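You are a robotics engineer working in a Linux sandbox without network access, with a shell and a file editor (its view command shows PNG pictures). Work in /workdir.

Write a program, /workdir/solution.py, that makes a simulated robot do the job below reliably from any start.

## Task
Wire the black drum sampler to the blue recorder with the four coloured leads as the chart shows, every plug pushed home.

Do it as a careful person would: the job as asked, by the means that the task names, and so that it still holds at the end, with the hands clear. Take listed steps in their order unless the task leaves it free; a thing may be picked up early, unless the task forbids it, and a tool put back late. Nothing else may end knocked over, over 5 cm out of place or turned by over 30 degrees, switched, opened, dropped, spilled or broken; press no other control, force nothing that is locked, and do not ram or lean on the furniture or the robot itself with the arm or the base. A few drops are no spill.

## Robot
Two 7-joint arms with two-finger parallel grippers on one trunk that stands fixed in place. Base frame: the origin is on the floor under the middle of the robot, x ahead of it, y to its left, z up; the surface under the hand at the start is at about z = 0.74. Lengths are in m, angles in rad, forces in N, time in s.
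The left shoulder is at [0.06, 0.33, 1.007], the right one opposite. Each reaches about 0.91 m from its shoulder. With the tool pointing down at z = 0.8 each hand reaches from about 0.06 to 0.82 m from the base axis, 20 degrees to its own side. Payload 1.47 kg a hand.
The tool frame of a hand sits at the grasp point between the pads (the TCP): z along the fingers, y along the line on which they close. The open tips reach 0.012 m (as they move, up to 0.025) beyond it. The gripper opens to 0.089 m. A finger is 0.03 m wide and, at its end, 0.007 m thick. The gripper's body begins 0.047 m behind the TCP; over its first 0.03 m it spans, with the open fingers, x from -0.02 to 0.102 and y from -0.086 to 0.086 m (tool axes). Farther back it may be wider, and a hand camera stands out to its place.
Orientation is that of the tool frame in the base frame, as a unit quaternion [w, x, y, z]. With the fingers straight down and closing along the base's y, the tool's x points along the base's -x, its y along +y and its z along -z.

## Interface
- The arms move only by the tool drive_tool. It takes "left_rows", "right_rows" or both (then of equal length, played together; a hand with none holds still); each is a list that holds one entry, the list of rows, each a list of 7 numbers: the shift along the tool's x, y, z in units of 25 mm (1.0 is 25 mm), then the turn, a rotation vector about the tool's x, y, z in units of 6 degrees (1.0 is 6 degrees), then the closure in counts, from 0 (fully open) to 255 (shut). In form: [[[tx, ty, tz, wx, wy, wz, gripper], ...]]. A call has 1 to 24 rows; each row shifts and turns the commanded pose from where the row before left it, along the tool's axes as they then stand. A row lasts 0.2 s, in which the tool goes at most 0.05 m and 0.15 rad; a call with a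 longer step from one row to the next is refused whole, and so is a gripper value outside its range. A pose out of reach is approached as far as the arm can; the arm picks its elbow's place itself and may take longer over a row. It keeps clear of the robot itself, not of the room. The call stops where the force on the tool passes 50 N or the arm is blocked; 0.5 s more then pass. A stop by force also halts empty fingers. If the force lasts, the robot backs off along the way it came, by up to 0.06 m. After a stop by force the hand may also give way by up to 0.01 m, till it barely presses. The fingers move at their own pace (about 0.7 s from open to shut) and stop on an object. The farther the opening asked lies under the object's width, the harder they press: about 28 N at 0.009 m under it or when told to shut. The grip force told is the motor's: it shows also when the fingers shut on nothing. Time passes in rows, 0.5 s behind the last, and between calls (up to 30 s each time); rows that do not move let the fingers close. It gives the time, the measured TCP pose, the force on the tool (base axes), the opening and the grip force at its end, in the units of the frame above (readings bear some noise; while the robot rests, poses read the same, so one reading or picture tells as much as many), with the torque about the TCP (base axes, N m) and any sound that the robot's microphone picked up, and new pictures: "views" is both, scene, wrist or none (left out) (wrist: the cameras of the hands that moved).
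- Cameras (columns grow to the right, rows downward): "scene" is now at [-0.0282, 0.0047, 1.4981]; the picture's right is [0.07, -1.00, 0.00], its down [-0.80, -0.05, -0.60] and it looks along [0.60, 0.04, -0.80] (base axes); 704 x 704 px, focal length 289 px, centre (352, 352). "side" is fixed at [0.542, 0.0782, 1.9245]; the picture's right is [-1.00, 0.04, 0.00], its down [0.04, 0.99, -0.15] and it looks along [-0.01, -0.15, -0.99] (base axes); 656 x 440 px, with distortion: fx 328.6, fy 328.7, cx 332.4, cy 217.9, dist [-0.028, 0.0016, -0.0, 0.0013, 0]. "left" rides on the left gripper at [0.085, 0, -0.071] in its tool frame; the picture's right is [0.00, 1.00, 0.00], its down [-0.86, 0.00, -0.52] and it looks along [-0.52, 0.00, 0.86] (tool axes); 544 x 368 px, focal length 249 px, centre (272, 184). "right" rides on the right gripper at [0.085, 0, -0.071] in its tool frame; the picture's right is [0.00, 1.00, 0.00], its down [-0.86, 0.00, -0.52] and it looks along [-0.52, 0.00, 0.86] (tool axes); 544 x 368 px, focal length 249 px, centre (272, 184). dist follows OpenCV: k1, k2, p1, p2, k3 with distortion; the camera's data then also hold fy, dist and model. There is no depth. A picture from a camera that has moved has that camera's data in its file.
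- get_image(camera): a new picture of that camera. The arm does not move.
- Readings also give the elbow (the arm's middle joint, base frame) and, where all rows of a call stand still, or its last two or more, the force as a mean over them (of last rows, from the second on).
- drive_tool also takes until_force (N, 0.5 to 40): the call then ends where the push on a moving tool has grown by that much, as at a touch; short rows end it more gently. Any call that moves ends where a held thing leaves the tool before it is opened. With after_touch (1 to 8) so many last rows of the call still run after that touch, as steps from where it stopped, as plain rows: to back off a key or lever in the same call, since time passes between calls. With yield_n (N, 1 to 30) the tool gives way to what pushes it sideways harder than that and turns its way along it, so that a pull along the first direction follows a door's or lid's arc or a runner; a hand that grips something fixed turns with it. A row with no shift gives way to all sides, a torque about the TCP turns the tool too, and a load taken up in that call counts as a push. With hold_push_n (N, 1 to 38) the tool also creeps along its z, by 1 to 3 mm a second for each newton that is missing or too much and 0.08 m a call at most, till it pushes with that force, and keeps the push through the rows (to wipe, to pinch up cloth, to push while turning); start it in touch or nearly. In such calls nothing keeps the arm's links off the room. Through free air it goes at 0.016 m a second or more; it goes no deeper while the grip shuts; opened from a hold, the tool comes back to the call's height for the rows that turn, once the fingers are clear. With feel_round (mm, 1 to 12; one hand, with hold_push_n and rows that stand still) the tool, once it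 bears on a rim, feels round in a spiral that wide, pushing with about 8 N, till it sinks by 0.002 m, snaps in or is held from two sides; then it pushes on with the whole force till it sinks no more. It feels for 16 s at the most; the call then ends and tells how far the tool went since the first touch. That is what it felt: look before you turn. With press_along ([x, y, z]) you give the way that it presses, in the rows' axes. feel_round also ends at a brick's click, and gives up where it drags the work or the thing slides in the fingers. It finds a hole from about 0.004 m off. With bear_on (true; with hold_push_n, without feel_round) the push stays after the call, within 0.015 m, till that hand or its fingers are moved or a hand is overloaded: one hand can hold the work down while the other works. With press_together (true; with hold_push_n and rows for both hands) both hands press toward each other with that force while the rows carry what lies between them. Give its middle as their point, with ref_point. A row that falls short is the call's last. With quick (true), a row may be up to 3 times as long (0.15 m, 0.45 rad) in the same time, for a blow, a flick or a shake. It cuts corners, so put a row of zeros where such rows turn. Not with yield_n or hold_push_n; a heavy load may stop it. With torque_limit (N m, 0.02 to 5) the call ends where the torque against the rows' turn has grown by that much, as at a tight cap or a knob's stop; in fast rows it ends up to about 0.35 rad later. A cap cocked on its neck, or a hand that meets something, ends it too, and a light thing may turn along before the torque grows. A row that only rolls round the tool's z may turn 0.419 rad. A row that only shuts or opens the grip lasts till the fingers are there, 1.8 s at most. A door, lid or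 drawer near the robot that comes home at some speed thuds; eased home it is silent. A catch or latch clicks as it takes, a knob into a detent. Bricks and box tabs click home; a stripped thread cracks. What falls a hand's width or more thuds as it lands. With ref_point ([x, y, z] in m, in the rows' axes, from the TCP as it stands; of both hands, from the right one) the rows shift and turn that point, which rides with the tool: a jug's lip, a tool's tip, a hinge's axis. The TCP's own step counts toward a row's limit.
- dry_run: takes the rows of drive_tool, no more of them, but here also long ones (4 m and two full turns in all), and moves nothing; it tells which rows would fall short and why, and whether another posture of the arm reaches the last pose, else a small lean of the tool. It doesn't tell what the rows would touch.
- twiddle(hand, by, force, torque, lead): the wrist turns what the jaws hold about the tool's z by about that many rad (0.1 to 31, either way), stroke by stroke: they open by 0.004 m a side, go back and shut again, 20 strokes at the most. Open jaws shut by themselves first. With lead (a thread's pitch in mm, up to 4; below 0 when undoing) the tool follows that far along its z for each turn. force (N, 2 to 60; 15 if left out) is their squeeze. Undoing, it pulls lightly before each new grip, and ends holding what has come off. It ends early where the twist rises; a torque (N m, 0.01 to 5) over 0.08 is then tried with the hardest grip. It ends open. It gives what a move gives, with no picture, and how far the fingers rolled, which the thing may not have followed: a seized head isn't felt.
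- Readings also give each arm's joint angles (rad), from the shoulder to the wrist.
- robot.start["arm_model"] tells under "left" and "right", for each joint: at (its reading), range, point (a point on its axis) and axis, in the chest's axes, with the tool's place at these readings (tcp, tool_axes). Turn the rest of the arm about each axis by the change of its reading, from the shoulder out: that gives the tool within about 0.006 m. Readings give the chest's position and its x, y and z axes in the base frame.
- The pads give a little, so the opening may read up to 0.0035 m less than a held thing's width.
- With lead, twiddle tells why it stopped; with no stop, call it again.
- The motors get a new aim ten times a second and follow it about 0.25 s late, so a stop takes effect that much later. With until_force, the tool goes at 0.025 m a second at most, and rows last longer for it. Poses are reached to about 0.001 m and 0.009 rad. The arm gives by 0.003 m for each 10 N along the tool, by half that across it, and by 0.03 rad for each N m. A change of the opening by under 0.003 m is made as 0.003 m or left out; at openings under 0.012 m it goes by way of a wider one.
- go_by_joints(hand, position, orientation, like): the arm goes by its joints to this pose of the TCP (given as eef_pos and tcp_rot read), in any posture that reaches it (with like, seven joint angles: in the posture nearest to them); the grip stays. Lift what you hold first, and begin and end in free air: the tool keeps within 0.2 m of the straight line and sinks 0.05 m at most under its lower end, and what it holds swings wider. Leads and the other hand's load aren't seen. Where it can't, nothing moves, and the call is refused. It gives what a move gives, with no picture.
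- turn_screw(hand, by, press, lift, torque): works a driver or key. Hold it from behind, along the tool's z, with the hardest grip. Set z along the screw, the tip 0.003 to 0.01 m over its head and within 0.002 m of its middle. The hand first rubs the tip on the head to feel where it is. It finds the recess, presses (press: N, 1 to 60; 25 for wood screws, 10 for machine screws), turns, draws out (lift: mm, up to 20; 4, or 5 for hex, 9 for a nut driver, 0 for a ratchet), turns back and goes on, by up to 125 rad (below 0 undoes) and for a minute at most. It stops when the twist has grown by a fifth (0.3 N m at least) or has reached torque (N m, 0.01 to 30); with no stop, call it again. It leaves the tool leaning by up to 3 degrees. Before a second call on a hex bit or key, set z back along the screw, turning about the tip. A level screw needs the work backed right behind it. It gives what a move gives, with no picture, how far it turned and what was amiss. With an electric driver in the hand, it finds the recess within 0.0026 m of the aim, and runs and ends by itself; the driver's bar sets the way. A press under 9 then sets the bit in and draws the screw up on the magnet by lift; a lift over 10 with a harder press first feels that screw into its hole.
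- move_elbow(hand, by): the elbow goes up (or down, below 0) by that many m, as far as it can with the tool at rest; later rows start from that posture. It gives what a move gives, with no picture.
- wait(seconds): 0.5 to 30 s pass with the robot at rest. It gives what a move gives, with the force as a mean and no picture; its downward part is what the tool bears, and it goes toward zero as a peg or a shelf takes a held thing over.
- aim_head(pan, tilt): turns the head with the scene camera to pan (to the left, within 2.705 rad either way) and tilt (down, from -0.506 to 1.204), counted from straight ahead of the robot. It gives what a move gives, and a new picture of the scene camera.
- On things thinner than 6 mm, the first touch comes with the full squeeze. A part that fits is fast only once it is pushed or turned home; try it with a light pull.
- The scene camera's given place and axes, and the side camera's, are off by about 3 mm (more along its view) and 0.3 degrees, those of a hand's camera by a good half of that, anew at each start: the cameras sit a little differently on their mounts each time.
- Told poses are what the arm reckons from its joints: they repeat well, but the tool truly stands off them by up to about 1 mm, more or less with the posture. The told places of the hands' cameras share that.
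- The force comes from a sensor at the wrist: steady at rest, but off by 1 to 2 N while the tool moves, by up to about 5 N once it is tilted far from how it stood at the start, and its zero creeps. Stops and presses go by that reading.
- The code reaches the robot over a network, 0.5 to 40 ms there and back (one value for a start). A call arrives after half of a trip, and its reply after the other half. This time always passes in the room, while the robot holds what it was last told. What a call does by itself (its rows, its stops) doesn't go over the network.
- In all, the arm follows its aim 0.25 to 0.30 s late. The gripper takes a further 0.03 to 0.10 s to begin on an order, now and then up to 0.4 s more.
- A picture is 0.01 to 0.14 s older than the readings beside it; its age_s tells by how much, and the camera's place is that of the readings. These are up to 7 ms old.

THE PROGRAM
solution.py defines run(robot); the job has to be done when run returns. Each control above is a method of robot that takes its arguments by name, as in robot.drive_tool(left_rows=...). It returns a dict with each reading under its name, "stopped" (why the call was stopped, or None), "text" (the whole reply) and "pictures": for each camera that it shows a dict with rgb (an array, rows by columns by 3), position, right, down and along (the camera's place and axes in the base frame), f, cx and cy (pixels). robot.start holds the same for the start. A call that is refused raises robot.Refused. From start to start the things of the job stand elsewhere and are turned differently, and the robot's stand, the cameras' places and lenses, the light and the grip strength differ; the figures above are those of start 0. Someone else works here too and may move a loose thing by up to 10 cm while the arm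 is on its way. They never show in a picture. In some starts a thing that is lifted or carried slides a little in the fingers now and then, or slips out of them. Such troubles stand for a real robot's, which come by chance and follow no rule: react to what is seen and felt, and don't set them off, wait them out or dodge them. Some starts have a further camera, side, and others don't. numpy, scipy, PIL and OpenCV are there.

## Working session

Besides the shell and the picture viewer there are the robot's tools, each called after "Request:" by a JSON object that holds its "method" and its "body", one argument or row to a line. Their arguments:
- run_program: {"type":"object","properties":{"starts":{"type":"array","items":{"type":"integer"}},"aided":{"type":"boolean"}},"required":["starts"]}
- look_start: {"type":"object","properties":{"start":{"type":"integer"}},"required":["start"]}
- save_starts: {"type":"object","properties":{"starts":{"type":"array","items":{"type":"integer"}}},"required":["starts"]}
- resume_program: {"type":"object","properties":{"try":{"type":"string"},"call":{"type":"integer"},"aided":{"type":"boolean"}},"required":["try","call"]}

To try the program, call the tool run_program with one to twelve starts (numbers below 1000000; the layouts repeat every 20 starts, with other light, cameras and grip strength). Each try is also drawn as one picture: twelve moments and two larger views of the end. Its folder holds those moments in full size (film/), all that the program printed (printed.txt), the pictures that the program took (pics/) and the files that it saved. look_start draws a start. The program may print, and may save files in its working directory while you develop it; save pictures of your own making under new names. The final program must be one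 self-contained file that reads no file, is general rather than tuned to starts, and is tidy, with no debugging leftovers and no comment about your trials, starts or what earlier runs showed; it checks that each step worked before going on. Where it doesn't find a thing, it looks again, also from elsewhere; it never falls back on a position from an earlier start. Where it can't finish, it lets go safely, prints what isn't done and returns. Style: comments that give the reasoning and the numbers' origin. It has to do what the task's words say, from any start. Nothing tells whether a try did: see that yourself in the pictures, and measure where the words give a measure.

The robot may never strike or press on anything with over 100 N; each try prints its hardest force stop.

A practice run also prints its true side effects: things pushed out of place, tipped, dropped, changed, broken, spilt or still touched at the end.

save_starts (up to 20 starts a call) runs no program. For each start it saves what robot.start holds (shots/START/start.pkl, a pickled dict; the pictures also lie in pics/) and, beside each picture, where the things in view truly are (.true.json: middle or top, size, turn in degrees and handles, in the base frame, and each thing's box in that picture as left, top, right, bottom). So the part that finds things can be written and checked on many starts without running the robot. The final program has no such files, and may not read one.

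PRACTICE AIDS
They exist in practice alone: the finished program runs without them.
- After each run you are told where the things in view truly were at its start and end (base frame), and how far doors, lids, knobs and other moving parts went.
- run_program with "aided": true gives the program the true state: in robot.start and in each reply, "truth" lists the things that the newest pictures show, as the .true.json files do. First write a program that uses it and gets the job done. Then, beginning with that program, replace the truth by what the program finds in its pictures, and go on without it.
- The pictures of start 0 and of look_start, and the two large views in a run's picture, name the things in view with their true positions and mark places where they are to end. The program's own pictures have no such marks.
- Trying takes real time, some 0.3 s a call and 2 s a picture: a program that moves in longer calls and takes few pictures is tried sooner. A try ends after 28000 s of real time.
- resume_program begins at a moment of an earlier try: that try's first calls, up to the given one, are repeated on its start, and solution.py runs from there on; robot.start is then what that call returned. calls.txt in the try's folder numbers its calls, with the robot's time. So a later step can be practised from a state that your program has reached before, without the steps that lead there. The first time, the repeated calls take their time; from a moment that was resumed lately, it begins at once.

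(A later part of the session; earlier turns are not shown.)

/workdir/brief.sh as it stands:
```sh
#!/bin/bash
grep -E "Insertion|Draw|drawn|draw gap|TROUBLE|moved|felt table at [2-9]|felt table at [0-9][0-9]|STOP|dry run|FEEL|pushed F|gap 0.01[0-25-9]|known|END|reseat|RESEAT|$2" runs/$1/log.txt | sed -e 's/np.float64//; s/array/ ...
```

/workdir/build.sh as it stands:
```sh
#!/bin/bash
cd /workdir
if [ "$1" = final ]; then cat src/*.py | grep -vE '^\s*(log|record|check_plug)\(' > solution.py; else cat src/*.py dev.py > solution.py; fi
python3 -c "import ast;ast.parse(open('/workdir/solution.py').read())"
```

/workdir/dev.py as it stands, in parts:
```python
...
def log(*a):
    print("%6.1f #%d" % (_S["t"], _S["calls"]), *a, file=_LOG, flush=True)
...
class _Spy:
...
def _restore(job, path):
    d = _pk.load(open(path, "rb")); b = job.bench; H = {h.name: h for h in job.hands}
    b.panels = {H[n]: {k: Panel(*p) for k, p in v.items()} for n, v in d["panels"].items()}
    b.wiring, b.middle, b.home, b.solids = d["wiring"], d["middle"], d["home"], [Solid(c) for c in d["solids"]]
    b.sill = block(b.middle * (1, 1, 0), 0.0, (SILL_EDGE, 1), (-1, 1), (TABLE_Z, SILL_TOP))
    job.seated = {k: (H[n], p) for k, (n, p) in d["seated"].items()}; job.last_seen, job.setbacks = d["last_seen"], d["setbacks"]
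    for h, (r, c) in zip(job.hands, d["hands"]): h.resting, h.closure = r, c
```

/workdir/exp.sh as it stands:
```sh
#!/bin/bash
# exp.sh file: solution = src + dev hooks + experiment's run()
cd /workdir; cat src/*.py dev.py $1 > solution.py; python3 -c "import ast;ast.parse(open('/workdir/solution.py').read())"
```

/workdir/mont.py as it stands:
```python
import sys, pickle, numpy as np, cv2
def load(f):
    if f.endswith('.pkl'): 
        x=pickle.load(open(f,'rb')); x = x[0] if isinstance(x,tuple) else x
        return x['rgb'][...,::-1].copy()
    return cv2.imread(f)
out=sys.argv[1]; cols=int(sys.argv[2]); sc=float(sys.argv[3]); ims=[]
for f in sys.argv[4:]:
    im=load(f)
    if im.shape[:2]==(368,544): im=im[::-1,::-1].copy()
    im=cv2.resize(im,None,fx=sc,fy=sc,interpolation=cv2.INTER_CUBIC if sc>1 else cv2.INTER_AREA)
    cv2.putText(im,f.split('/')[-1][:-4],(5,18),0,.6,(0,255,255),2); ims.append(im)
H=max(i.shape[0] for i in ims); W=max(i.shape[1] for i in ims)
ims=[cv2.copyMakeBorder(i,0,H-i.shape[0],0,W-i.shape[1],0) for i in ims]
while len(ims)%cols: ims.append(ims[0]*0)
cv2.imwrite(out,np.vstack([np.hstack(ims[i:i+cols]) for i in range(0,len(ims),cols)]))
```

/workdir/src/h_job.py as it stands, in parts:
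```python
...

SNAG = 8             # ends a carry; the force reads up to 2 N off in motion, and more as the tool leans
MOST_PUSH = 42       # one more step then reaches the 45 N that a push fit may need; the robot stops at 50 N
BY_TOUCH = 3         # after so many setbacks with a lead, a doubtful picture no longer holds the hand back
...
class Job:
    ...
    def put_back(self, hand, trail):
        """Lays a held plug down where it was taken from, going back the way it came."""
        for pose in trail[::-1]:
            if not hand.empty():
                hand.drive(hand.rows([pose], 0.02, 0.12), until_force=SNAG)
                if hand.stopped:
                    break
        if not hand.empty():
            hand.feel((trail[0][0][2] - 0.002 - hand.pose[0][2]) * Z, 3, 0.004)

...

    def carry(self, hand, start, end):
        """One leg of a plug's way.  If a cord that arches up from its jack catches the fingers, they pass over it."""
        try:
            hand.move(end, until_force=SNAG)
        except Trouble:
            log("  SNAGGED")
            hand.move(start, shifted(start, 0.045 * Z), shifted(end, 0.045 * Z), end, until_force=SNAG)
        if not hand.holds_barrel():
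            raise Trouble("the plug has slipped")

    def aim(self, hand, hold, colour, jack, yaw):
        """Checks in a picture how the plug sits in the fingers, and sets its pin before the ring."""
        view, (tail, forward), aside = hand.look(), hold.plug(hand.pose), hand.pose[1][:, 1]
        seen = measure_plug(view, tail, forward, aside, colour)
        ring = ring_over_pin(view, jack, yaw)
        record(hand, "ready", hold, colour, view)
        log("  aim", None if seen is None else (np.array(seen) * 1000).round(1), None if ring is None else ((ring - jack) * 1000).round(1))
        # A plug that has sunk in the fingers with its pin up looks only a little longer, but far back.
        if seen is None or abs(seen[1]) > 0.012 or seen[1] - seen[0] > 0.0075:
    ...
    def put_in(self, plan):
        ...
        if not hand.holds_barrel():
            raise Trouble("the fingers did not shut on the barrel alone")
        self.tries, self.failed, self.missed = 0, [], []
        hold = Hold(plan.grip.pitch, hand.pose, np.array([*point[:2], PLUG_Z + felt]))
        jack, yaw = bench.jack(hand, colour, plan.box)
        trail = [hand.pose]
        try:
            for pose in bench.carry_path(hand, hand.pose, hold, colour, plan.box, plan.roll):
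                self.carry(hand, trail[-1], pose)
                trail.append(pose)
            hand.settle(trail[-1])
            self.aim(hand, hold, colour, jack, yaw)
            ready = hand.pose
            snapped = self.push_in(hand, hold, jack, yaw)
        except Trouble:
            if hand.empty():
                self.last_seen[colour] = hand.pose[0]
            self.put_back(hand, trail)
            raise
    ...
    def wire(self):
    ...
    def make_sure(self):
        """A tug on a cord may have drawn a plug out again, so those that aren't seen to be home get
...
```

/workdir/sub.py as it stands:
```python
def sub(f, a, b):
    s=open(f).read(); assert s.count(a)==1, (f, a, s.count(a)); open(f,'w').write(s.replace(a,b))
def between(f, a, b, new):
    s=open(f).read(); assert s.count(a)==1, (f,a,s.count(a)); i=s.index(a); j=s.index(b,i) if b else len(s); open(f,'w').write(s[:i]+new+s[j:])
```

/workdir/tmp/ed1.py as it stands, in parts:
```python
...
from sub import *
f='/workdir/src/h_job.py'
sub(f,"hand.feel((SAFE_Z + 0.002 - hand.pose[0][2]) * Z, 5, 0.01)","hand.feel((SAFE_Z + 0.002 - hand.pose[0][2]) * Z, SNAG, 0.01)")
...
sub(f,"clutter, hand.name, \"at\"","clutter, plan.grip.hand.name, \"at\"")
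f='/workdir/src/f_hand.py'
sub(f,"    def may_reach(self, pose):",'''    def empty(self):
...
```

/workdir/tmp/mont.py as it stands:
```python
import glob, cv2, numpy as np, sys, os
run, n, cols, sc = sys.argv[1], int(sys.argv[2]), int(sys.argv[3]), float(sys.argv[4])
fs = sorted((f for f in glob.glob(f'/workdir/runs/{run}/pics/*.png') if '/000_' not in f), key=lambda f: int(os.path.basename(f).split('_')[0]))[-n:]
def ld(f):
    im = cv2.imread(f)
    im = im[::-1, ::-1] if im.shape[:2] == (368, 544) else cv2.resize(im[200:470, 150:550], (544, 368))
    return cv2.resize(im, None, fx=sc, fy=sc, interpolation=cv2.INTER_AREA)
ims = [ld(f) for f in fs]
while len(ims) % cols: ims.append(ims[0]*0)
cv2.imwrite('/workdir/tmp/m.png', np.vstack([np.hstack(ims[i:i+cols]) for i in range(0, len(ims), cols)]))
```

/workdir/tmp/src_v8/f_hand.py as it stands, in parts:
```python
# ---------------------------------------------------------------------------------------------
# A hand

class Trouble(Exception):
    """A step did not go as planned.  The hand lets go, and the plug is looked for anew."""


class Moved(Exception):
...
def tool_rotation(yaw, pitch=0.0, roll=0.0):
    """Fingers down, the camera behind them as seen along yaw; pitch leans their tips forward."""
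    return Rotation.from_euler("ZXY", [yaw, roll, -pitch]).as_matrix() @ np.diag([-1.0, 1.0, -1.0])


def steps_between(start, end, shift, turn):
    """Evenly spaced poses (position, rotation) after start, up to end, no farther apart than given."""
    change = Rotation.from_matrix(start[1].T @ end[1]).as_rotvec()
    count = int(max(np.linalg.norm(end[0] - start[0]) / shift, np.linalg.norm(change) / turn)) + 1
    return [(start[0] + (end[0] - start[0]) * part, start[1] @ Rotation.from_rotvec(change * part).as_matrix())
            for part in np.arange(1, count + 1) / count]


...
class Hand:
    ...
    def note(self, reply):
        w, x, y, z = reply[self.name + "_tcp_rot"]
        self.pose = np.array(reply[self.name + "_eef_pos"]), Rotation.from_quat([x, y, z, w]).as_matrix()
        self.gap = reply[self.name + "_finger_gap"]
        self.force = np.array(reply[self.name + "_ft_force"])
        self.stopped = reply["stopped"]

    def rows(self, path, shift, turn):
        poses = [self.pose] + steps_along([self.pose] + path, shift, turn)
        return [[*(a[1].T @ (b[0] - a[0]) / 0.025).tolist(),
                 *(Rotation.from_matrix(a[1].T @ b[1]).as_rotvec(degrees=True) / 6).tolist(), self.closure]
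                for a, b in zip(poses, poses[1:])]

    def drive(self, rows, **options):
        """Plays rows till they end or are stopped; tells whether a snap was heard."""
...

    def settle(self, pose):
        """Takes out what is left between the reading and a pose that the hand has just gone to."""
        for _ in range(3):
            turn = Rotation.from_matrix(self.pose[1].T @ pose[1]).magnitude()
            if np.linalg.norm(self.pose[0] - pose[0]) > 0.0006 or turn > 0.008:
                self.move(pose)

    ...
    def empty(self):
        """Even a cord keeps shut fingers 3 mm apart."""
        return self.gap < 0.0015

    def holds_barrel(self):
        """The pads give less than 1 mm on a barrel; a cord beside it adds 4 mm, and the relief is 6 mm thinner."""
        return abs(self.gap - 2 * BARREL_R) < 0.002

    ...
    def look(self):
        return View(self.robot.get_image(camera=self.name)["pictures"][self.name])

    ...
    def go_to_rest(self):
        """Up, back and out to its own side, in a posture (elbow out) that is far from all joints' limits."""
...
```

Request:
{"method": "resume_program", "body": {
  "try": "045_start105",
  "call": 168,
  "aided": true
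}}

```text
start 105: the program ran to its end; ended at 1064 s after 450 calls; force stops 0; side effects: none; picture: runs/051_start105/film.png
truly, at the start (base frame, m): red lead middle [0.535, 0.355, 0.743]; red plug middle [0.666, 0.422, 0.747], turned -74.0 degrees; red plug middle [0.682, 0.368, 0.747], turned -74.0 degrees; yellow lead middle [0.465, -0.303, 0.744]; yellow plug middle [0.604, -0.242, 0.747], turned -76.0 degrees; yellow plug middle [0.607, -0.299, 0.747], turned -75.0 degrees; green lead middle [0.361, 0.278, 0.743]; green plug middle [0.502, 0.319, 0.747], turned -81.0 degrees; green plug middle [0.508, 0.261, 0.747], turned -86.0 degrees; white lead middle [0.396, -0.378, 0.743]; white plug middle [0.534, -0.36, 0.747], turned -97.0 degrees; white plug middle [0.546, -0.412, 0.747], turned -95.0 degrees
truly, at the end (base frame, m): red lead middle [0.424, 0.02, 0.776]; red plug middle [0.533, -0.125, 0.785], turned -90.0 degrees; red plug middle [0.533, 0.165, 0.785], turned -90.0 degrees; yellow lead middle [0.432, -0.012, 0.771]; yellow plug middle [0.533, -0.045, 0.785], turned -90.0 degrees; yellow plug middle [0.533, 0.125, 0.785], turned -89.0 degrees; green lead middle [0.44, -0.043, 0.763]; green plug middle [0.533, -0.165, 0.785], turned -90.0 degrees; green plug middle [0.533, 0.085, 0.785], turned -90.0 degrees; white lead middle [0.399, -0.033, 0.77]; white plug middle [0.533, 0.045, 0.785], turned -90.0 degrees; white plug middle [0.533, -0.085, 0.785], turned -90.0 degrees; black pickup middle [0.416, -0.66, 0.755], turned -90.0 degrees; pickup ring middle [0.526, -0.66, 0.744], turned -90.0 degrees; gold pickup middle [0.416, -0.75, 0.755], turned -90.0 degrees; pickup ring middle [0.526, -0.75, 0.744], turned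 -90.0 degrees
truly, parts that move: second window handle turns from 0 (shut) to 90 (open) degrees: 0 at the start, 0 to 0 on the way, 0 at the end
yellow lead: the right hand did not get where it should: stopped in row 14 (right hand): the force on the tool changed by as much as was asked; the commanded pose now lies on the row's line, as far along as the tool got; trying again
white lead: no way was found to take the plug; trying again
white lead: no way was found to take the plug; trying again
white lead: the fingers did not get down to the table; trying again
[] 8
```

```bash
cd /workdir && ./brief.sh $(ls runs | tail -1) "SNAGGED|CLING" | cut -c1-120 | head -40
```

```text
 259.5 #5 yellow recorder Ins in right at [ 0.031 -0.256] 0.31 skew 0 pitch 0.14 along 0.024 0.0
 291.4 #20   SNAGGED
 327.9 #25 TROUBLE the right hand did not get where it should: stopped in row 14 (right hand): the force on the tool cha
 343.5 #35 yellow recorder Draw dr right at [ 0.031 -0.253] 0.08 along -0.032 
 359.2 #47   draw gap 0.004
 361.8 #48   drawn False 0.004 expect [-0.009 -0.258]
 374.1 #57 yellow recorder Ins in right at [-0.008 -0.247] 0.03 skew 0.2 pitch 0 along 0.024 0.0
 430.1 #91 yellow sampler Ins in right at [ 0.055 -0.291] -0.06 along 0.024 0.0
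 510.0 #135 white recorder Ins in right at [-0.094 -0.242] -1.04 along 0.024 0.0
 570.6 #177 TROUBLE no way was found to take the plug
 576.7 #181 white sampler Draw ha right at [-0.055 -0.072] -0.62 along -0.146 
 584.3 #184   moved
 590.2 #190 TROUBLE no way was found to take the plug
 595.2 #194 white sampler Draw ha right at [-0.055 -0.074] -0.58 skew 3.14 pitch 0 along -0.153 
 613.1 #204   draw gap 0.0036
 630.1 #205   drawn False 0.0036 expect [ 0.08  -0.384]
 642.3 #209   CLING 0.0032
 675.8 #231 white sampler Draw dr left at [-0.09  -0.095] 0.78 skew -0.35 pitch 0 along -0.048 
 694.9 #243   draw gap 0.0036
 699.9 #244   drawn True 0.0036 expect [-0.174 -0.105]
 725.9 #256 white sampler Draw dr left at [-0.108 -0.102] 0.68 along -0.045 
 743.2 #266   draw gap 0.0036
 747.8 #267   drawn True 0.0036 expect [-0.12  -0.171]
 767.7 #277 white sampler Ins in 1 right at [-0.132 -0.097] 1.31 skew -0.2 pitch 0 along 0.024 0.0
 780.5 #284   felt table at 4.7 True
 780.5 #284 TROUBLE the fingers did not get down to the table
 800.9 #295 white sampler Draw dr left at [-0.133 -0.094] 1.36 along -0.064 
 820.2 #307   draw gap 0.0032
 825.2 #308   drawn False 0.0032 expect [-0.141 -0.133]
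 846.8 #318 white sampler Ins in right at [-0.127 -0.126] 1.15 skew -0.2 pitch 0 along 0.024 0.0
 908.3 #361 red sampler Ins in left at [0.134 0.365] 0.26 skew 0 pitch 0.14 along 0.024 0.0
 970.1 #397 red recorder Ins in left at [0.003 0.391] 0.38 along 0.024 0.0
1064.1 #450 END
```

```bash
cd /workdir && cat > tmp/e24.py <<'E'


def run(robot):
    job = Job(_Spy(robot)); _restore(job, "/workdir/runs/045_start105/state0168.pkl")
    hand = job.hands[1]; hand.closure = 255
    goal = np.array([0.4435, -0.045, 0.8369]), tool_rotation(0, 0.14)
    for i, pose in enumerate(steps_between(hand.pose, goal, 0.016, 1)):
        r = robot.drive_tool(right_rows=[hand.rows([pose], 0.04, 0.12)], views="none", until_force=20); hand.note(r)
        print(hand.pose[0], hand.force, np.round(r["right_joint angles"], 2), bool(hand.stopped))
        if i in (5, 7, 9, 11): hand.look()
E
./exp.sh tmp/e24.py
```

```text
(no output)
```

Request:
{"method": "resume_program", "body": {
  "try": "045_start105",
  "call": 184
}}

```text
start 105: the program ran to its end; ended at 298 s after 18 calls; force stops 0; side effects: yellow lead a is still touched; picture: runs/052_start105/film.png
truly, at the start (base frame, m): red lead middle [0.535, 0.355, 0.743]; red plug middle [0.666, 0.422, 0.747], turned -74.0 degrees; red plug middle [0.682, 0.368, 0.747], turned -74.0 degrees; yellow lead middle [0.465, -0.303, 0.744]; yellow plug middle [0.604, -0.242, 0.747], turned -76.0 degrees; yellow plug middle [0.607, -0.299, 0.747], turned -75.0 degrees; green lead middle [0.361, 0.278, 0.743]; green plug middle [0.502, 0.319, 0.747], turned -81.0 degrees; green plug middle [0.508, 0.261, 0.747], turned -86.0 degrees; white lead middle [0.396, -0.378, 0.743]; white plug middle [0.534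, -0.36, 0.747], turned -97.0 degrees; white plug middle [0.546, -0.412, 0.747], turned -95.0 degrees
truly, at the end (base frame, m): red lead middle [0.535, 0.355, 0.743]; red plug middle [0.666, 0.422, 0.747], turned -74.0 degrees; red plug middle [0.682, 0.368, 0.747], turned -74.0 degrees; yellow lead middle [0.418, -0.201, 0.764]; yellow plug middle [0.457, -0.045, 0.816], turned -90.0 degrees; yellow plug middle [0.604, -0.302, 0.747], turned -95.0 degrees; green lead middle [0.427, -0.041, 0.772]; green plug middle [0.533, -0.164, 0.785], turned -91.0 degrees; green plug middle [0.533, 0.085, 0.785], turned -90.0 degrees; white lead middle [0.397, -0.332, 0.743]; white plug middle [0.517, -0.325, 0.747], turned -125.0 degrees; white plug middle [0.546, -0.413, 0.747], turned -101.0 degrees; wiring chart middle [0.773, 0.107, 0.873], turned -91.0 degrees
[ 0.445 -0.243  0.837] [ 0.   0.8 -0.8] [-1.43  1.02  1.7   2.51 -1.24  1.1  -2.36] False
[ 0.446 -0.227  0.837] [ 0.1  0.6 -0.4] [-1.38  1.    1.69  2.49 -1.23  1.1  -2.29] False
[ 0.445 -0.212  0.837] [ 0.1  0.5 -0.9] [-1.32  0.98  1.68  2.48 -1.23  1.09 -2.24] False
[ 0.446 -0.197  0.837] [-0.4  0.3 -0.8] [-1.27  0.96  1.67  2.47 -1.22  1.08 -2.18] False
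[ 0.445 -0.182  0.837] [ 0.1  0.6 -1.2] [-1.21  0.94  1.66  2.44 -1.21  1.08 -2.12] False
[ 0.444 -0.166  0.837] [-0.1  0.4 -0.8] [-1.16  0.93  1.64  2.43 -1.2   1.07 -2.08] False
[ 0.445 -0.151  0.836] [-0.3  0.  -0.7] [-1.1   0.91  1.62  2.41 -1.2   1.06 -2.02] False
[ 0.445 -0.136  0.837] [ 0.1  0.6 -0.7] [-1.03  0.89  1.6   2.38 -1.19  1.07 -1.97] False
[ 0.444 -0.121  0.837] [-0.7  0.8 -0.8] [-0.97  0.89  1.59  2.36 -1.19  1.08 -1.92] False
[ 0.444 -0.105  0.838] [-0.3  0.6 -0.7] [-0.91  0.88  1.57  2.33 -1.18  1.07 -1.87] False
[ 0.444 -0.091  0.837] [ 0.1  0.7 -0.9] [-0.86  0.87  1.55  2.31 -1.18  1.06 -1.83] False
[ 0.444 -0.075  0.837] [-0.1  0.6 -0.4] [-0.78  0.86  1.52  2.27 -1.17  1.08 -1.78] False
[ 0.444 -0.06   0.837] [-0.1  0.7 -0.7] [-0.72  0.86  1.49  2.24 -1.16  1.07 -1.74] False
[ 0.443 -0.045  0.837] [-0.3  0.8 -0.7] [-0.66  0.85  1.47  2.2  -1.14  1.08 -1.71] False
```

```bash
cd /workdir && python3 tmp/mont.py $(ls runs | tail -1) 4 4 0.6
```

```text
(no output)
```

View /workdir/tmp/m.png

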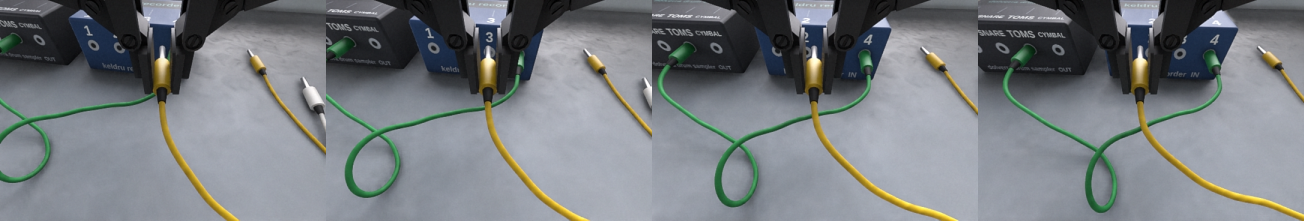

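```bash
cd /workdir && cat > tmp/e24.py <<'E'


def run(robot):
    job = Job(_Spy(robot)); _restore(job, "/workdir/runs/045_start105/state0168.pkl")
    hand = job.hands[1]; hand.closure = 255
    print(robot.start["text"][:900])
    start = np.array([0.445, -0.258, 0.837]), hand.pose[1]
    goal = np.array([0.4435, -0.045, 0.8369]), tool_rotation(0, 0.14)
    for pose in (goal, start, goal, start, goal):
        r = robot.drive_tool(right_rows=[hand.rows([pose], 0.04, 0.12)], views="none", until_force=8); hand.note(r)
        print(r["time_s"], hand.pose[0], hand.force, np.round(r["right_joint angles"], 2), r["right_elbow"], bool(hand.stopped))
E
./exp.sh tmp/e24.py
```

```text
(no output)
```

Request:
{"method": "resume_program", "body": {
  "try": "045_start105",
  "call": 185
}}

```text
start 105: the program ran to its end; ended at 328 s after 5 calls; force stops 0; side effects: yellow lead a is still touched; picture: runs/053_start105/film.png
truly, at the start (base frame, m): red lead middle [0.535, 0.355, 0.743]; red plug middle [0.666, 0.422, 0.747], turned -74.0 degrees; red plug middle [0.682, 0.368, 0.747], turned -74.0 degrees; yellow lead middle [0.465, -0.303, 0.744]; yellow plug middle [0.604, -0.242, 0.747], turned -76.0 degrees; yellow plug middle [0.607, -0.299, 0.747], turned -75.0 degrees; green lead middle [0.361, 0.278, 0.743]; green plug middle [0.502, 0.319, 0.747], turned -81.0 degrees; green plug middle [0.508, 0.261, 0.747], turned -86.0 degrees; white lead middle [0.396, -0.378, 0.743]; white plug middle [0.534, -0.36, 0.747], turned -97.0 degrees; white plug middle [0.546, -0.412, 0.747], turned -95.0 degrees
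truly, at the end (base frame, m): red lead middle [0.535, 0.355, 0.743]; red plug middle [0.666, 0.422, 0.747], turned -74.0 degrees; red plug middle [0.682, 0.368, 0.747], turned -74.0 degrees; yellow lead middle [0.413, -0.198, 0.764]; yellow plug middle [0.458, -0.045, 0.817], turned -90.0 degrees; yellow plug middle [0.597, -0.295, 0.747], turned -93.0 degrees; green lead middle [0.427, -0.041, 0.772]; green plug middle [0.533, -0.164, 0.785], turned -91.0 degrees; green plug middle [0.533, 0.085, 0.785], turned -90.0 degrees; white lead middle [0.398, -0.324, 0.743]; white plug middle [0.526, -0.314, 0.747], turned -116.0 degrees; white plug middle [0.543, -0.412, 0.747], turned -110.0 degrees; wiring chart middle [0.773, 0.107, 0.873], turned -91.0 degrees
time_s: 288.9
left_eef_pos: [0.4198, 0.5799, 1.05]
left_tcp_rot: [0.0, -0.341, 0.94, -0.002]
left_ft_force: [0.2, -0.1, -0.2]
left_wrist_torque: [0.0, 0.01, -0.01]
left_finger_gap: 0.0336
left_gripper_force: 0.0
left_joint angles: [-1.981, 0.983, 2.014, 1.88, -0.866, 1.742, -2.347]
left_elbow: [0.0111, 0.5608, 1.1879]
right_eef_pos: [0.4435, -0.1022, 0.8369]
right_tcp_rot: [0.07, -0.036, 0.997, 0.003]
right_ft_force: [-0.6, 0.7, -0.9]
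right_wrist_torque: [-0.12, -0.1, 0.01]
right_finger_gap: 0.014
right_gripper_force: 28.7
right_joint angles: [-0.899, 0.876, 1.564, 2.327, -1.18, 1.068, -1.847]
right_elbow: [0.2409, -0.4731, 1.1942]
right joints allow a turn about the tool's z of: [5.411, -1.222]
chest position: [0.0001, 0.0, 1.007]
chest axes: [[1.0, 0.0, 0.0001], [0.0, 1.0, 0.0001], [-0.0001, -0.0001, 1.0]]
head pan, tilt: [0.0, 0.85]
stopped in row 5 (right hand): the force on the tool
291.7 [ 0.443 -0.045  0.838] [-0.1  0.5 -0.6] [-0.65  0.85  1.47  2.2  -1.14  1.09 -1.72] [0.2689, -0.4249, 1.196] False
300.8 [ 0.444 -0.258  0.837] [ 0.2  1.  -0.8] [-1.49  0.97  1.7   2.53 -1.22  1.07 -2.17] [0.1319, -0.5619, 1.1791] False
309.9 [ 0.443 -0.044  0.836] [ 0.   0.6 -1.1] [-0.65  0.84  1.46  2.2  -1.15  1.08 -1.7 ] [0.2689, -0.423, 1.1981] False
319.0 [ 0.444 -0.258  0.836] [-0.2  1.  -0.5] [-1.48  0.96  1.7   2.52 -1.22  1.07 -2.18] [0.1339, -0.56, 1.18] False
328.1 [ 0.444 -0.045  0.838] [-0.1  0.4 -0.8] [-0.66  0.84  1.47  2.2  -1.14  1.07 -1.71] [0.267, -0.425, 1.198] False
```

```bash
cd /workdir && python3 - <<'E'
from sub import *
J='src/h_job.py'; H='src/f_hand.py'
between(J,'''    def carry(self, hand, start, end):''','''    def aim(self, hand''','')
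sub(J,'''                self.carry(hand, trail[-1], pose)
                trail.append(pose)
''','''                if not hand.carry(pose):
                    raise Trouble("the lead is caught, or its way out of reach")
                trail.append(pose)
                if not hand.holds_barrel():
                    raise Trouble("the plug has slipped")
''')
sub(J,'''            if not hand.empty():
                hand.drive(hand.rows([pose], 0.02, 0.12), until_force=SNAG)
                if hand.stopped:
                    break
''','''            if hand.empty() or not hand.carry(pose):
                break
''')
sub(J,'''SNAG = 8             # ends a carry; the force reads up to 2 N off in motion, and more as the tool leans
''','')
sub(H,'''# A hand

''','''# A hand

SNAG = 8   # ends a careful move; the force reads up to 2 N off in motion, and more as the tool leans


''')
sub(H,'''    def settle(self, pose):''','''    def carry(self, pose):
        """Goes to a pose with a plug in the fingers; tells whether it got there.

        A mere jerk may stop the hand.  So a stop counts only if its force lasts, or if it comes three times.
        """
        unloaded = self.force
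        for _ in range(3):
            self.drive(self.rows([pose], 0.04, 0.12), until_force=SNAG)
            log("  JERK", self.force) if self.stopped else None
            if not self.stopped or np.linalg.norm(self.force - unloaded) > SNAG / 2:
                break
        return not self.stopped and np.linalg.norm(self.pose[0] - pose[0]) < 0.015

    def settle(self, pose):''')
E
cat > tmp/e24.py <<'E'


def run(robot):
    job = Job(_Spy(robot)); _restore(job, "/workdir/runs/045_start105/state0168.pkl")
    job.wire()
    print(job.make_sure(), len(job.bench.home))
    for h in job.hands:
        h.go_to_rest()
    log("END")
E
./exp.sh tmp/e24.py; sed -n '/def put_back/,/# -- drawing/p' src/h_job.py; rm -rf tmp/src_v8; cp -r src tmp/src_v8
```

```text
    def put_back(self, hand, trail):
        """Lays a held plug down where it was taken from, going back the way it came."""
        for pose in trail[::-1]:
            if hand.empty() or not hand.carry(pose):
                break
        if not hand.empty():
            hand.feel((trail[0][0][2] - 0.002 - hand.pose[0][2]) * Z, 3, 0.004)

    # -- drawing a plug into the open
```

Request:
{"method": "resume_program", "body": {
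  "try": "045_start105",
  "call": 168,
  "aided": true
}}

```text
start 105: the program ran to its end; ended at 860 s after 359 calls; force stops 0; side effects: none; picture: runs/054_start105/film.png
truly, at the start (base frame, m): red lead middle [0.535, 0.355, 0.743]; red plug middle [0.666, 0.422, 0.747], turned -74.0 degrees; red plug middle [0.682, 0.368, 0.747], turned -74.0 degrees; yellow lead middle [0.465, -0.303, 0.744]; yellow plug middle [0.604, -0.242, 0.747], turned -76.0 degrees; yellow plug middle [0.607, -0.299, 0.747], turned -75.0 degrees; green lead middle [0.361, 0.278, 0.743]; green plug middle [0.502, 0.319, 0.747], turned -81.0 degrees; green plug middle [0.508, 0.261, 0.747], turned -86.0 degrees; white lead middle [0.396, -0.378, 0.743]; white plug middle [0.534, -0.36, 0.747], turned -97.0 degrees; white plug middle [0.546, -0.412, 0.747], turned -95.0 degrees
truly, at the end (base frame, m): red lead middle [0.419, 0.016, 0.773]; red plug middle [0.533, -0.125, 0.785], turned -90.0 degrees; red plug middle [0.533, 0.165, 0.785], turned -89.0 degrees; yellow lead middle [0.426, 0.016, 0.759]; yellow plug middle [0.533, -0.045, 0.785], turned -90.0 degrees; yellow plug middle [0.533, 0.125, 0.785], turned -89.0 degrees; green lead middle [0.437, -0.042, 0.765]; green plug middle [0.533, -0.165, 0.785], turned -90.0 degrees; green plug middle [0.533, 0.085, 0.785], turned -90.0 degrees; white lead middle [0.414, -0.042, 0.775]; white plug middle [0.533, 0.045, 0.785], turned 90.0 degrees; white plug middle [0.533, -0.085, 0.785], turned -90.0 degrees; black pickup middle [0.416, -0.66, 0.755], turned -90.0 degrees; pickup ring middle [0.526, -0.66, 0.744], turned -90.0 degrees; gold pickup middle [0.416, -0.75, 0.755], turned -90.0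 degrees; pickup ring middle [0.526, -0.75, 0.744], turned -90.0 degrees
white lead: no way was found to take the plug; trying again
[] 8
```

```bash
cd /workdir && ./brief.sh $(ls runs | tail -1) "JERK|CLING" | cut -c1-120 | head -40
```

```text
 259.5 #5 yellow recorder Ins in right at [ 0.031 -0.256] 0.3 skew 0 pitch 0.14 along 0.024 0.0
 318.8 #43 yellow sampler Ins in right at [ 0.063 -0.299] -0.11 along 0.024 0.0
 402.9 #92 white recorder Ins in right at [-0.084 -0.247] -1.01 along 0.024 0.0
 462.2 #133 TROUBLE no way was found to take the plug
 467.8 #137 white sampler Draw ha right at [-0.062 -0.062] -0.59 skew 3.49 pitch 0 along -0.129 
 474.5 #140   moved
 477.3 #144 white sampler Draw ha right at [-0.064 -0.059] -0.59 along -0.075 
 494.0 #156   draw gap 0.0032
 505.0 #157   drawn True 0.0032 expect [ 0.059 -0.23 ]
 525.4 #169 white sampler Draw ha right at [-0.037 -0.067] -0.46 skew 3.14 pitch 0 along -0.083 
 532.5 #171   moved
 532.5 #172 white sampler Draw ha right at [-0.038 -0.075] -0.54 skew 3.14 pitch 0 along -0.082 
 549.4 #184   draw gap 0.0036
 562.2 #185   drawn False 0.0036 expect [ 0.051 -0.294]
 574.6 #189   CLING 0.0032
 604.1 #209 white sampler Draw dr right at [-0.13  -0.141] 2.42 skew 3.14 pitch 0 along 0.024 
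 619.0 #218   draw gap 0.0136
 624.0 #219   drawn False 0.0136 expect [-0.156 -0.112]
 644.6 #230 white sampler Ins in left at [-0.153 -0.107] 2.12 skew -0.2 pitch 0 along 0.024 0.0
 703.7 #271 red sampler Ins in left at [0.134 0.365] 0.26 skew 0 pitch 0.14 along 0.024 0.0
 766.9 #309 red recorder Ins in left at [0.003 0.392] 0.39 along 0.024 0.0
 860.1 #359 END
```

```bash
cd /workdir && ./build.sh && echo built
```

```text
built
```

Request:
{"method": "run_program", "body": {
  "starts": [105,125,145,165,187,207,128,122],
  "aided": true
}}

```text
start 105: the program ran to its end; ended at 957 s after 595 calls; force stops 0; side effects: none; picture: runs/055_start105/film.png
truly, at the start (base frame, m): red lead middle [0.535, 0.355, 0.743]; red plug middle [0.666, 0.422, 0.747], turned -74.0 degrees; red plug middle [0.682, 0.368, 0.747], turned -74.0 degrees; yellow lead middle [0.465, -0.303, 0.744]; yellow plug middle [0.604, -0.242, 0.747], turned -76.0 degrees; yellow plug middle [0.607, -0.299, 0.747], turned -75.0 degrees; green lead middle [0.361, 0.278, 0.743]; green plug middle [0.502, 0.319, 0.747], turned -81.0 degrees; green plug middle [0.508, 0.261, 0.747], turned -86.0 degrees; white lead middle [0.396, -0.378, 0.743]; white plug middle [0.534, -0.36, 0.747], turned -97.0 degrees; white plug middle [0.546, -0.412, 0.747], turned -95.0 degrees
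truly, at the end (base frame, m): red lead middle [0.424, 0.02, 0.775]; red plug middle [0.533, -0.125, 0.785], turned -90.0 degrees; red plug middle [0.533, 0.165, 0.785], turned -90.0 degrees; yellow lead middle [0.424, 0.022, 0.762]; yellow plug middle [0.533, -0.045, 0.785], turned -90.0 degrees; yellow plug middle [0.533, 0.125, 0.785], turned -90.0 degrees; green lead middle [0.435, -0.042, 0.763]; green plug middle [0.533, -0.165, 0.785], turned -90.0 degrees; green plug middle [0.533, 0.085, 0.785], turned -90.0 degrees; white lead middle [0.407, -0.056, 0.76]; white plug middle [0.533, 0.045, 0.785], turned -90.0 degrees; white plug middle [0.533, -0.085, 0.785], turned -90.0 degrees; black pickup middle [0.416, -0.66, 0.755], turned -90.0 degrees; pickup ring middle [0.526, -0.66, 0.744], turned -90.0 degrees; gold pickup middle [0.416, -0.75, 0.755], turned -90.0 degrees; pickup ring middle [0.526, -0.75, 0.744], turned -90.0 degrees
truly, parts that move: second window handle turns from 0 (shut) to 90 (open) degrees: 0 at the start, 0 to 0 on the way, 0 at the end
white lead: the fingers did not get down to the table; trying again

start 125: the program ran to its end; ended at 1168 s after 752 calls; force stops 0; side effects: none; picture: runs/055_start125/film.png
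truly, at the start (base frame, m): red lead middle [0.535, 0.355, 0.743]; red plug middle [0.666, 0.422, 0.747], turned -74.0 degrees; red plug middle [0.682, 0.368, 0.747], turned -74.0 degrees; yellow lead middle [0.465, -0.303, 0.744]; yellow plug middle [0.604, -0.242, 0.747], turned -76.0 degrees; yellow plug middle [0.607, -0.299, 0.747], turned -75.0 degrees; green lead middle [0.361, 0.278, 0.743]; green plug middle [0.502, 0.319, 0.747], turned -81.0 degrees; green plug middle [0.508, 0.261, 0.747], turned -86.0 degrees; white lead middle [0.396, -0.378, 0.743]; white plug middle [0.534, -0.36, 0.747], turned -97.0 degrees; white plug middle [0.546, -0.412, 0.747], turned -95.0 degrees
truly, at the end (base frame, m): red lead middle [0.45, 0.022, 0.766]; red plug middle [0.53, -0.125, 0.785], turned -90.0 degrees; red plug middle [0.533, 0.165, 0.785], turned -90.0 degrees; yellow lead middle [0.424, 0.01, 0.759]; yellow plug middle [0.533, -0.045, 0.785], turned -90.0 degrees; yellow plug middle [0.533, 0.125, 0.785], turned -90.0 degrees; green lead middle [0.438, -0.043, 0.761]; green plug middle [0.533, -0.165, 0.785], turned -90.0 degrees; green plug middle [0.533, 0.085, 0.785], turned -90.0 degrees; white lead middle [0.485, -0.061, 0.773]; white plug middle [0.533, 0.045, 0.785], turned 90.0 degrees; white plug middle [0.532, -0.085, 0.785], turned -90.0 degrees; black pickup middle [0.416, -0.66, 0.755], turned -90.0 degrees; pickup ring middle [0.526, -0.66, 0.744], turned -90.0 degrees; gold pickup middle [0.416, -0.75, 0.755], turned -90.0 degrees; pickup ring middle [0.526, -0.75, 0.744], turned -90.0 degrees
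truly, parts that move: second window handle turns from 0 (shut) to 90 (open) degrees: 0 at the start, 0 to 0 on the way, 0 at the end
white lead: the fingers did not get down to the table; trying again

start 145: the program ran to its end; ended at 946 s after 543 calls; force stops 0; side effects: none; picture: runs/055_start145/film.png
truly, at the start (base frame, m): red lead middle [0.535, 0.355, 0.743]; red plug middle [0.666, 0.422, 0.747], turned -74.0 degrees; red plug middle [0.682, 0.368, 0.747], turned -74.0 degrees; yellow lead middle [0.465, -0.303, 0.744]; yellow plug middle [0.604, -0.242, 0.747], turned -76.0 degrees; yellow plug middle [0.607, -0.299, 0.747], turned -75.0 degrees; green lead middle [0.361, 0.278, 0.743]; green plug middle [0.502, 0.319, 0.747], turned -81.0 degrees; green plug middle [0.508, 0.261, 0.747], turned -86.0 degrees; white lead middle [0.396, -0.378, 0.743]; white plug middle [0.534, -0.36, 0.747], turned -97.0 degrees; white plug middle [0.546, -0.412, 0.747], turned -95.0 degrees; wiring chart middle [0.773, 0.107, 0.873], turned -91.0 degrees
truly, at the end (base frame, m): red lead middle [0.425, 0.02, 0.775]; red plug middle [0.533, -0.125, 0.785], turned -90.0 degrees; red plug middle [0.533, 0.165, 0.785], turned -90.0 degrees; yellow lead middle [0.423, 0.015, 0.76]; yellow plug middle [0.533, -0.045, 0.785], turned -90.0 degrees; yellow plug middle [0.533, 0.125, 0.785], turned -89.0 degrees; green lead middle [0.436, -0.042, 0.763]; green plug middle [0.533, -0.165, 0.785], turned -90.0 degrees; green plug middle [0.533, 0.085, 0.785], turned -90.0 degrees; white lead middle [0.424, -0.022, 0.783]; white plug middle [0.533, 0.045, 0.785], turned 91.0 degrees; white plug middle [0.533, -0.085, 0.785], turned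 -90.0 degrees; black pickup middle [0.416, -0.66, 0.755], turned -90.0 degrees; pickup ring middle [0.526, -0.66, 0.744], turned -90.0 degrees; gold pickup middle [0.416, -0.75, 0.755], turned -90.0 degrees; pickup ring middle [0.526, -0.75, 0.744], turned -90.0 degrees
truly, parts that move: second window handle turns from 0 (shut) to 90 (open) degrees: 0 at the start, 0 to 0 on the way, 0 at the end
white lead: the fingers did not get down to the table; trying again

start 165: the program ran to its end; ended at 943 s after 517 calls; force stops 0; side effects: none; picture: runs/055_start165/film.png
truly, at the start (base frame, m): red lead middle [0.535, 0.355, 0.743]; red plug middle [0.666, 0.422, 0.747], turned -74.0 degrees; red plug middle [0.682, 0.368, 0.747], turned -74.0 degrees; yellow lead middle [0.465, -0.303, 0.744]; yellow plug middle [0.604, -0.242, 0.747], turned -76.0 degrees; yellow plug middle [0.607, -0.299, 0.747], turned -75.0 degrees; green lead middle [0.361, 0.278, 0.743]; green plug middle [0.502, 0.319, 0.747], turned -81.0 degrees; green plug middle [0.508, 0.261, 0.747], turned -86.0 degrees; white lead middle [0.396, -0.378, 0.743]; white plug middle [0.534, -0.36, 0.747], turned -97.0 degrees; white plug middle [0.546, -0.412, 0.747], turned -95.0 degrees; wiring chart middle [0.773, 0.107, 0.873], turned -91.0 degrees
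truly, at the end (base frame, m): red lead middle [0.42, 0.02, 0.775]; red plug middle [0.533, -0.125, 0.785], turned -90.0 degrees; red plug middle [0.533, 0.165, 0.785], turned -90.0 degrees; yellow lead middle [0.429, -0.003, 0.763]; yellow plug middle [0.533, -0.045, 0.785], turned -89.0 degrees; yellow plug middle [0.533, 0.125, 0.785], turned -89.0 degrees; green lead middle [0.443, -0.043, 0.765]; green plug middle [0.533, -0.165, 0.785], turned -90.0 degrees; green plug middle [0.533, 0.085, 0.785], turned -90.0 degrees; white lead middle [0.396, -0.032, 0.768]; white plug middle [0.533, 0.045, 0.785], turned -90.0 degrees; white plug middle [0.533, -0.085, 0.785], turned -90.0 degrees; black pickup middle [0.416, -0.66, 0.755], turned -90.0 degrees; pickup ring middle [0.526, -0.66, 0.744], turned -90.0 degrees; gold pickup middle [0.416, -0.75, 0.755], turned -90.0 degrees; pickup ring middle [0.526, -0.75, 0.744], turned -90.0 degrees
truly, parts that move: second window handle turns from 0 (shut) to 90 (open) degrees: 0 at the start, 0 to 0 on the way, 0 at the end
white lead: no way was found to take the plug; trying again
white lead: the right hand did not get where it should: stopped in row 4 (right hand): the force on the tool changed by as much as was asked; the commanded pose now lies on the row's line, as far along as the tool got; trying again
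white lead: no way was found to take the plug; trying again
white lead: the fingers did not get down to the table; trying again

start 187: the program ran to its end; ended at 757 s after 488 calls; force stops 0; side effects: none; picture: runs/055_start187/film.png
truly, at the start (base frame, m): red lead middle [0.585, 0.25, 0.744]; red plug middle [0.703, 0.338, 0.747], turned -64.0 degrees; red plug middle [0.728, 0.288, 0.747], turned -64.0 degrees; yellow lead middle [0.457, -0.369, 0.744]; yellow plug middle [0.597, -0.328, 0.747], turned -85.0 degrees; yellow plug middle [0.604, -0.383, 0.747], turned -85.0 degrees; green lead middle [0.459, 0.21, 0.743]; green plug middle [0.604, 0.185, 0.747], turned -111.0 degrees; green plug middle [0.584, 0.132, 0.747], turned -111.0 degrees; white lead middle [0.591, -0.405, 0.743]; white plug middle [0.738, -0.414, 0.747], turned -105.0 degrees; white plug middle [0.724, -0.468, 0.747], turned -105.0 degrees
truly, at the end (base frame, m): red lead middle [0.502, -0.095, 0.771]; red plug middle [0.583, 0.065, 0.785], turned -89.0 degrees; red plug middle [0.583, -0.225, 0.785], turned -90.0 degrees; yellow lead middle [0.468, -0.06, 0.757]; yellow plug middle [0.583, -0.145, 0.785], turned -90.0 degrees; yellow plug middle [0.583, 0.025, 0.785], turned -90.0 degrees; green lead middle [0.489, -0.138, 0.76]; green plug middle [0.583, -0.265, 0.785], turned -91.0 degrees; green plug middle [0.583, -0.015, 0.785], turned -90.0 degrees; white lead middle [0.456, -0.119, 0.765]; white plug middle [0.583, -0.185, 0.785], turned -90.0 degrees; white plug middle [0.583, -0.055, 0.785], turned -89.0 degrees; black pickup middle [0.466, -0.76, 0.755], turned -90.0 degrees; pickup ring middle [0.576, -0.76, 0.744], turned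 -90.0 degrees; gold pickup middle [0.466, -0.85, 0.755], turned -90.0 degrees; pickup ring middle [0.576, -0.85, 0.744], turned -90.0 degrees
yellow lead: the fingers did not get down to the table; trying again

start 207: the program ran to its end; ended at 731 s after 470 calls; force stops 0; side effects: none; picture: runs/055_start207/film.png
truly, at the start (base frame, m): red lead middle [0.585, 0.25, 0.744]; red plug middle [0.703, 0.338, 0.747], turned -64.0 degrees; red plug middle [0.728, 0.288, 0.747], turned -64.0 degrees; yellow lead middle [0.457, -0.369, 0.744]; yellow plug middle [0.597, -0.328, 0.747], turned -85.0 degrees; yellow plug middle [0.604, -0.383, 0.747], turned -85.0 degrees; green lead middle [0.459, 0.21, 0.743]; green plug middle [0.604, 0.185, 0.747], turned -111.0 degrees; green plug middle [0.584, 0.132, 0.747], turned -111.0 degrees; white lead middle [0.591, -0.405, 0.743]; white plug middle [0.738, -0.414, 0.747], turned -105.0 degrees; white plug middle [0.724, -0.468, 0.747], turned -105.0 degrees
truly, at the end (base frame, m): red lead middle [0.491, -0.105, 0.769]; red plug middle [0.583, -0.225, 0.785], turned -90.0 degrees; red plug middle [0.583, 0.065, 0.785], turned -90.0 degrees; yellow lead middle [0.465, -0.059, 0.765]; yellow plug middle [0.583, -0.145, 0.785], turned -90.0 degrees; yellow plug middle [0.583, 0.025, 0.785], turned -90.0 degrees; green lead middle [0.485, -0.141, 0.76]; green plug middle [0.583, -0.265, 0.785], turned -90.0 degrees; green plug middle [0.583, -0.015, 0.785], turned -90.0 degrees; white lead middle [0.456, -0.121, 0.763]; white plug middle [0.583, -0.185, 0.785], turned -90.0 degrees; white plug middle [0.583, -0.055, 0.785], turned -90.0 degrees; black pickup middle [0.466,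 -0.76, 0.755], turned -90.0 degrees; pickup ring middle [0.576, -0.76, 0.744], turned -90.0 degrees; gold pickup middle [0.466, -0.85, 0.755], turned -90.0 degrees; pickup ring middle [0.576, -0.85, 0.744], turned -90.0 degrees

start 128: the program ran to its end; ended at 1091 s after 687 calls; force stops 0; side effects: none; picture: runs/055_start128/film.png
truly, at the start (base frame, m): red lead middle [0.302, 0.339, 0.742]; red plug middle [0.446, 0.37, 0.747], turned -89.0 degrees; red plug middle [0.447, 0.315, 0.747], turned -89.0 degrees; yellow lead middle [0.547, -0.321, 0.743]; yellow plug middle [0.643, -0.209, 0.747], turned -52.0 degrees; yellow plug middle [0.678, -0.253, 0.747], turned -52.0 degrees; green lead middle [0.415, 0.359, 0.744]; green plug middle [0.557, 0.385, 0.747], turned -87.0 degrees; green plug middle [0.56, 0.329, 0.747], turned -87.0 degrees; white lead middle [0.378, -0.402, 0.743]; white plug middle [0.48, -0.295, 0.747], turned -55.0 degrees; white plug middle [0.512, -0.341, 0.747], turned -54.0 degrees; wiring chart middle [0.734, 0.188, 0.873], turned -90.0 degrees
truly, at the end (base frame, m): red lead middle [0.406, 0.087, 0.766]; red plug middle [0.483, -0.075, 0.785], turned -91.0 degrees; red plug middle [0.483, 0.215, 0.785], turned -89.0 degrees; yellow lead middle [0.362, 0.087, 0.768]; yellow plug middle [0.483, 0.005, 0.785], turned -90.0 degrees; yellow plug middle [0.483, 0.175, 0.785], turned -90.0 degrees; green lead middle [0.362, 0.029, 0.766]; green plug middle [0.483, 0.135, 0.785], turned -90.0 degrees; green plug middle [0.483, -0.115, 0.785], turned -90.0 degrees; white lead middle [0.357, 0.03, 0.762]; white plug middle [0.483, -0.035, 0.785], turned -90.0 degrees; white plug middle [0.483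, 0.095, 0.785], turned -90.0 degrees; black pickup middle [0.366, -0.61, 0.755], turned -90.0 degrees; pickup ring middle [0.476, -0.61, 0.744], turned -90.0 degrees; gold pickup middle [0.366, -0.7, 0.755], turned -90.0 degrees; pickup ring middle [0.476, -0.7, 0.744], turned -90.0 degrees
truly, parts that move: second window handle turns from 0 (shut) to 90 (open) degrees: 0 at the start, 0 to 0 on the way, 0 at the end
green lead: no way was found to take the plug; trying again
green lead: the fingers did not get down to the table; trying again
white lead: the plug doesn't sit straight in the fingers; trying again

start 122: the program ran to its end; ended at 786 s after 493 calls; force stops 0; side effects: none; picture: runs/055_start122/film.png
truly, at the start (base frame, m): red lead middle [0.443, 0.352, 0.743]; red plug middle [0.589, 0.369, 0.747], turned -94.0 degrees; red plug middle [0.585, 0.313, 0.747], turned -94.0 degrees; yellow lead middle [0.405, -0.24, 0.743]; yellow plug middle [0.55, -0.269, 0.747], turned -112.0 degrees; yellow plug middle [0.529, -0.321, 0.747], turned -112.0 degrees; green lead middle [0.417, 0.186, 0.743]; green plug middle [0.558, 0.226, 0.747], turned -85.0 degrees; green plug middle [0.563, 0.171, 0.747], turned -85.0 degrees; white lead middle [0.538, -0.354, 0.743]; white plug middle [0.672, -0.29, 0.747], turned -103.0 degrees; white plug middle [0.659, -0.344, 0.747], turned -103.0 degrees; wiring chart middle [0.778, 0.075, 0.873], turned -90.0 degrees
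truly, at the end (base frame, m): red lead middle [0.434, -0.022, 0.772]; red plug middle [0.532, -0.175, 0.785], turned -90.0 degrees; red plug middle [0.533, 0.115, 0.785], turned -90.0 degrees; yellow lead middle [0.417, -0.01, 0.758]; yellow plug middle [0.533, -0.095, 0.785], turned -90.0 degrees; yellow plug middle [0.533, 0.075, 0.785], turned -90.0 degrees; green lead middle [0.462, -0.1, 0.772]; green plug middle [0.533, 0.035, 0.785], turned -90.0 degrees; green plug middle [0.533, -0.215, 0.785], turned -90.0 degrees; white lead middle [0.408, -0.07, 0.77]; white plug middle [0.533, -0.135, 0.785], turned -90.0 degrees; white plug middle [0.533, -0.005, 0.785], turned -90.0 degrees; black pickup middle [0.416, -0.71, 0.755], turned -90.0 degrees; pickup ring middle [0.526, -0.71, 0.744], turned -90.0 degrees; gold pickup middle [0.416, -0.8, 0.755], turned -90.0 degrees; pickup ring middle [0.526, -0.8, 0.744], turned -90.0 degrees
truly, parts that move: second window handle turns from 0 (shut) to 90 (open) degrees: 0 at the start, 0 to 0 on the way, 0 at the end
```

```bash
cd /workdir && grep -nE "red recorder|red sampler" runs/055_start125/log.txt | cut -c1-140; tail -32 runs/055_start125/log.txt | cut -c1-200; grep -hE "JERK|CLING" runs/055_*/log.txt | cut -c1-80 | head -20; grep -c "" runs/055_start125/calls.txt
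```

```text
144: 896.0 #581 red sampler Insertion in 0.045 left at [0.131 0.366] 0.28 skew 0 pitch 0.14 along 0.024 0.0
166: 965.1 #622 red recorder Insertion in 0.045 left at [0.001 0.39 ] 0.39 skew 0 pitch 0 along 0.024 0.0
200:1054.0 #673   PRESS HOME red recorder 0.008 gap 0.0072
1073.8 #692       push 22.8 [ 0.  -1.9 -1.3] [ 490.7 -124.1  804.2]
1075.0 #693       push 16.7 [ 0.  -4.1 -1.7] [ 490.6 -124.   804.1]
1076.2 #694       push 11.3 [ 0.  -3.7 -2.1] [ 490.5 -124.1  804.1]
1077.4 #695       push 6.5 [ 0.  -4.4 -1.8] [ 490.2 -124.2  804. ]
1078.6 #696   pressed 0.00310040930749823
1089.9 #705 white sampler Insertion in 0.045 right at [-0.182 -0.178] -2.68 skew 0.4 pitch 0 along 0.024 0.0
1095.6 #707   seen-true along 4.8 across -0.6 z -1.0 yaw -178.8 tilt 82 score 0.93
1095.6 #707   clutter 0.0 0.0
1104.9 #712   felt table at 0.0 True
1106.9 #714   gap 0.0136
1125.0 #720    ready true [0.489, 0.042, 0.786] true-model [-5.2 -0.4  0.8] yaw 179.0 tilt 81 gap 0.0136
1125.0 #720   aim [-3.8 -7.8 -3.1] [-0.   0.5 -3.7]
1125.0 #720   correction 3.5
1125.0 #720   LEVEL 9.5
1129.3 #722       push -1.8 [-0.   1.5 -4.3] [497.2  45.3 801.9]
1130.3 #723       push 1.0 [ 0.  -1.1 -0.7] [499.3  45.9 801.6]
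1131.2 #724       push 3.5 [ 0.  -1.2  0.6] [501.5  45.7 801.6]
1132.2 #725       push 6.2 [ 0.  -1.4  0.5] [502.8  45.7 802. ]
1133.2 #726       push 5.0 [ 0.  -0.4  0. ] [505.6  45.4 801.8]
1134.2 #727       push 6.3 [ 0.  -1.2  0.2] [508.4  45.8 801.8]
1135.2 #728       push 10.6 [ 0.  -2.4  2. ] [509.6  45.7 802. ]
1136.2 #729       push 14.7 [ 0.  -2.7  3.3] [510.4  45.6 801.9]
1137.2 #730       push 17.7 [ 0.  -2.2  2.7] [510.9  45.5 802. ]
1138.2 #731       push 21.8 [ 0.  -3.4  2.7] [511.6  45.6 802.2]
1139.2 #732       push 20.5 [ 0.  -0.9  1.2] [514.4  45.4 802. ]
1140.2 #733       push 22.5 [ 0.  -0.2  0. ] [515.3  45.3 802.2]
1141.1 #734       push 21.4 [-0.   0.5  0. ] [518.9  45.4 802. ]
1142.1 #735    > drive_tool heard: snap
1143.4 #736   pushed True 32.9
1154.7 #744 inspect sampler {'r': 0.4, 'y': 0.6, 'g': -0.8, 'w': -0.8}
1164.0 #750 inspect recorder {'r': 2.5, 'y': 1.3, 'g': 1.3, 'w': 1.6}
1167.7 #752 END
 806.6 #525   CLING 0.0032
 813.6 #530   CLING 0.0032
 599.1 #344   CLING 0.0032
 663.3 #381   CLING 0.0032
752
```

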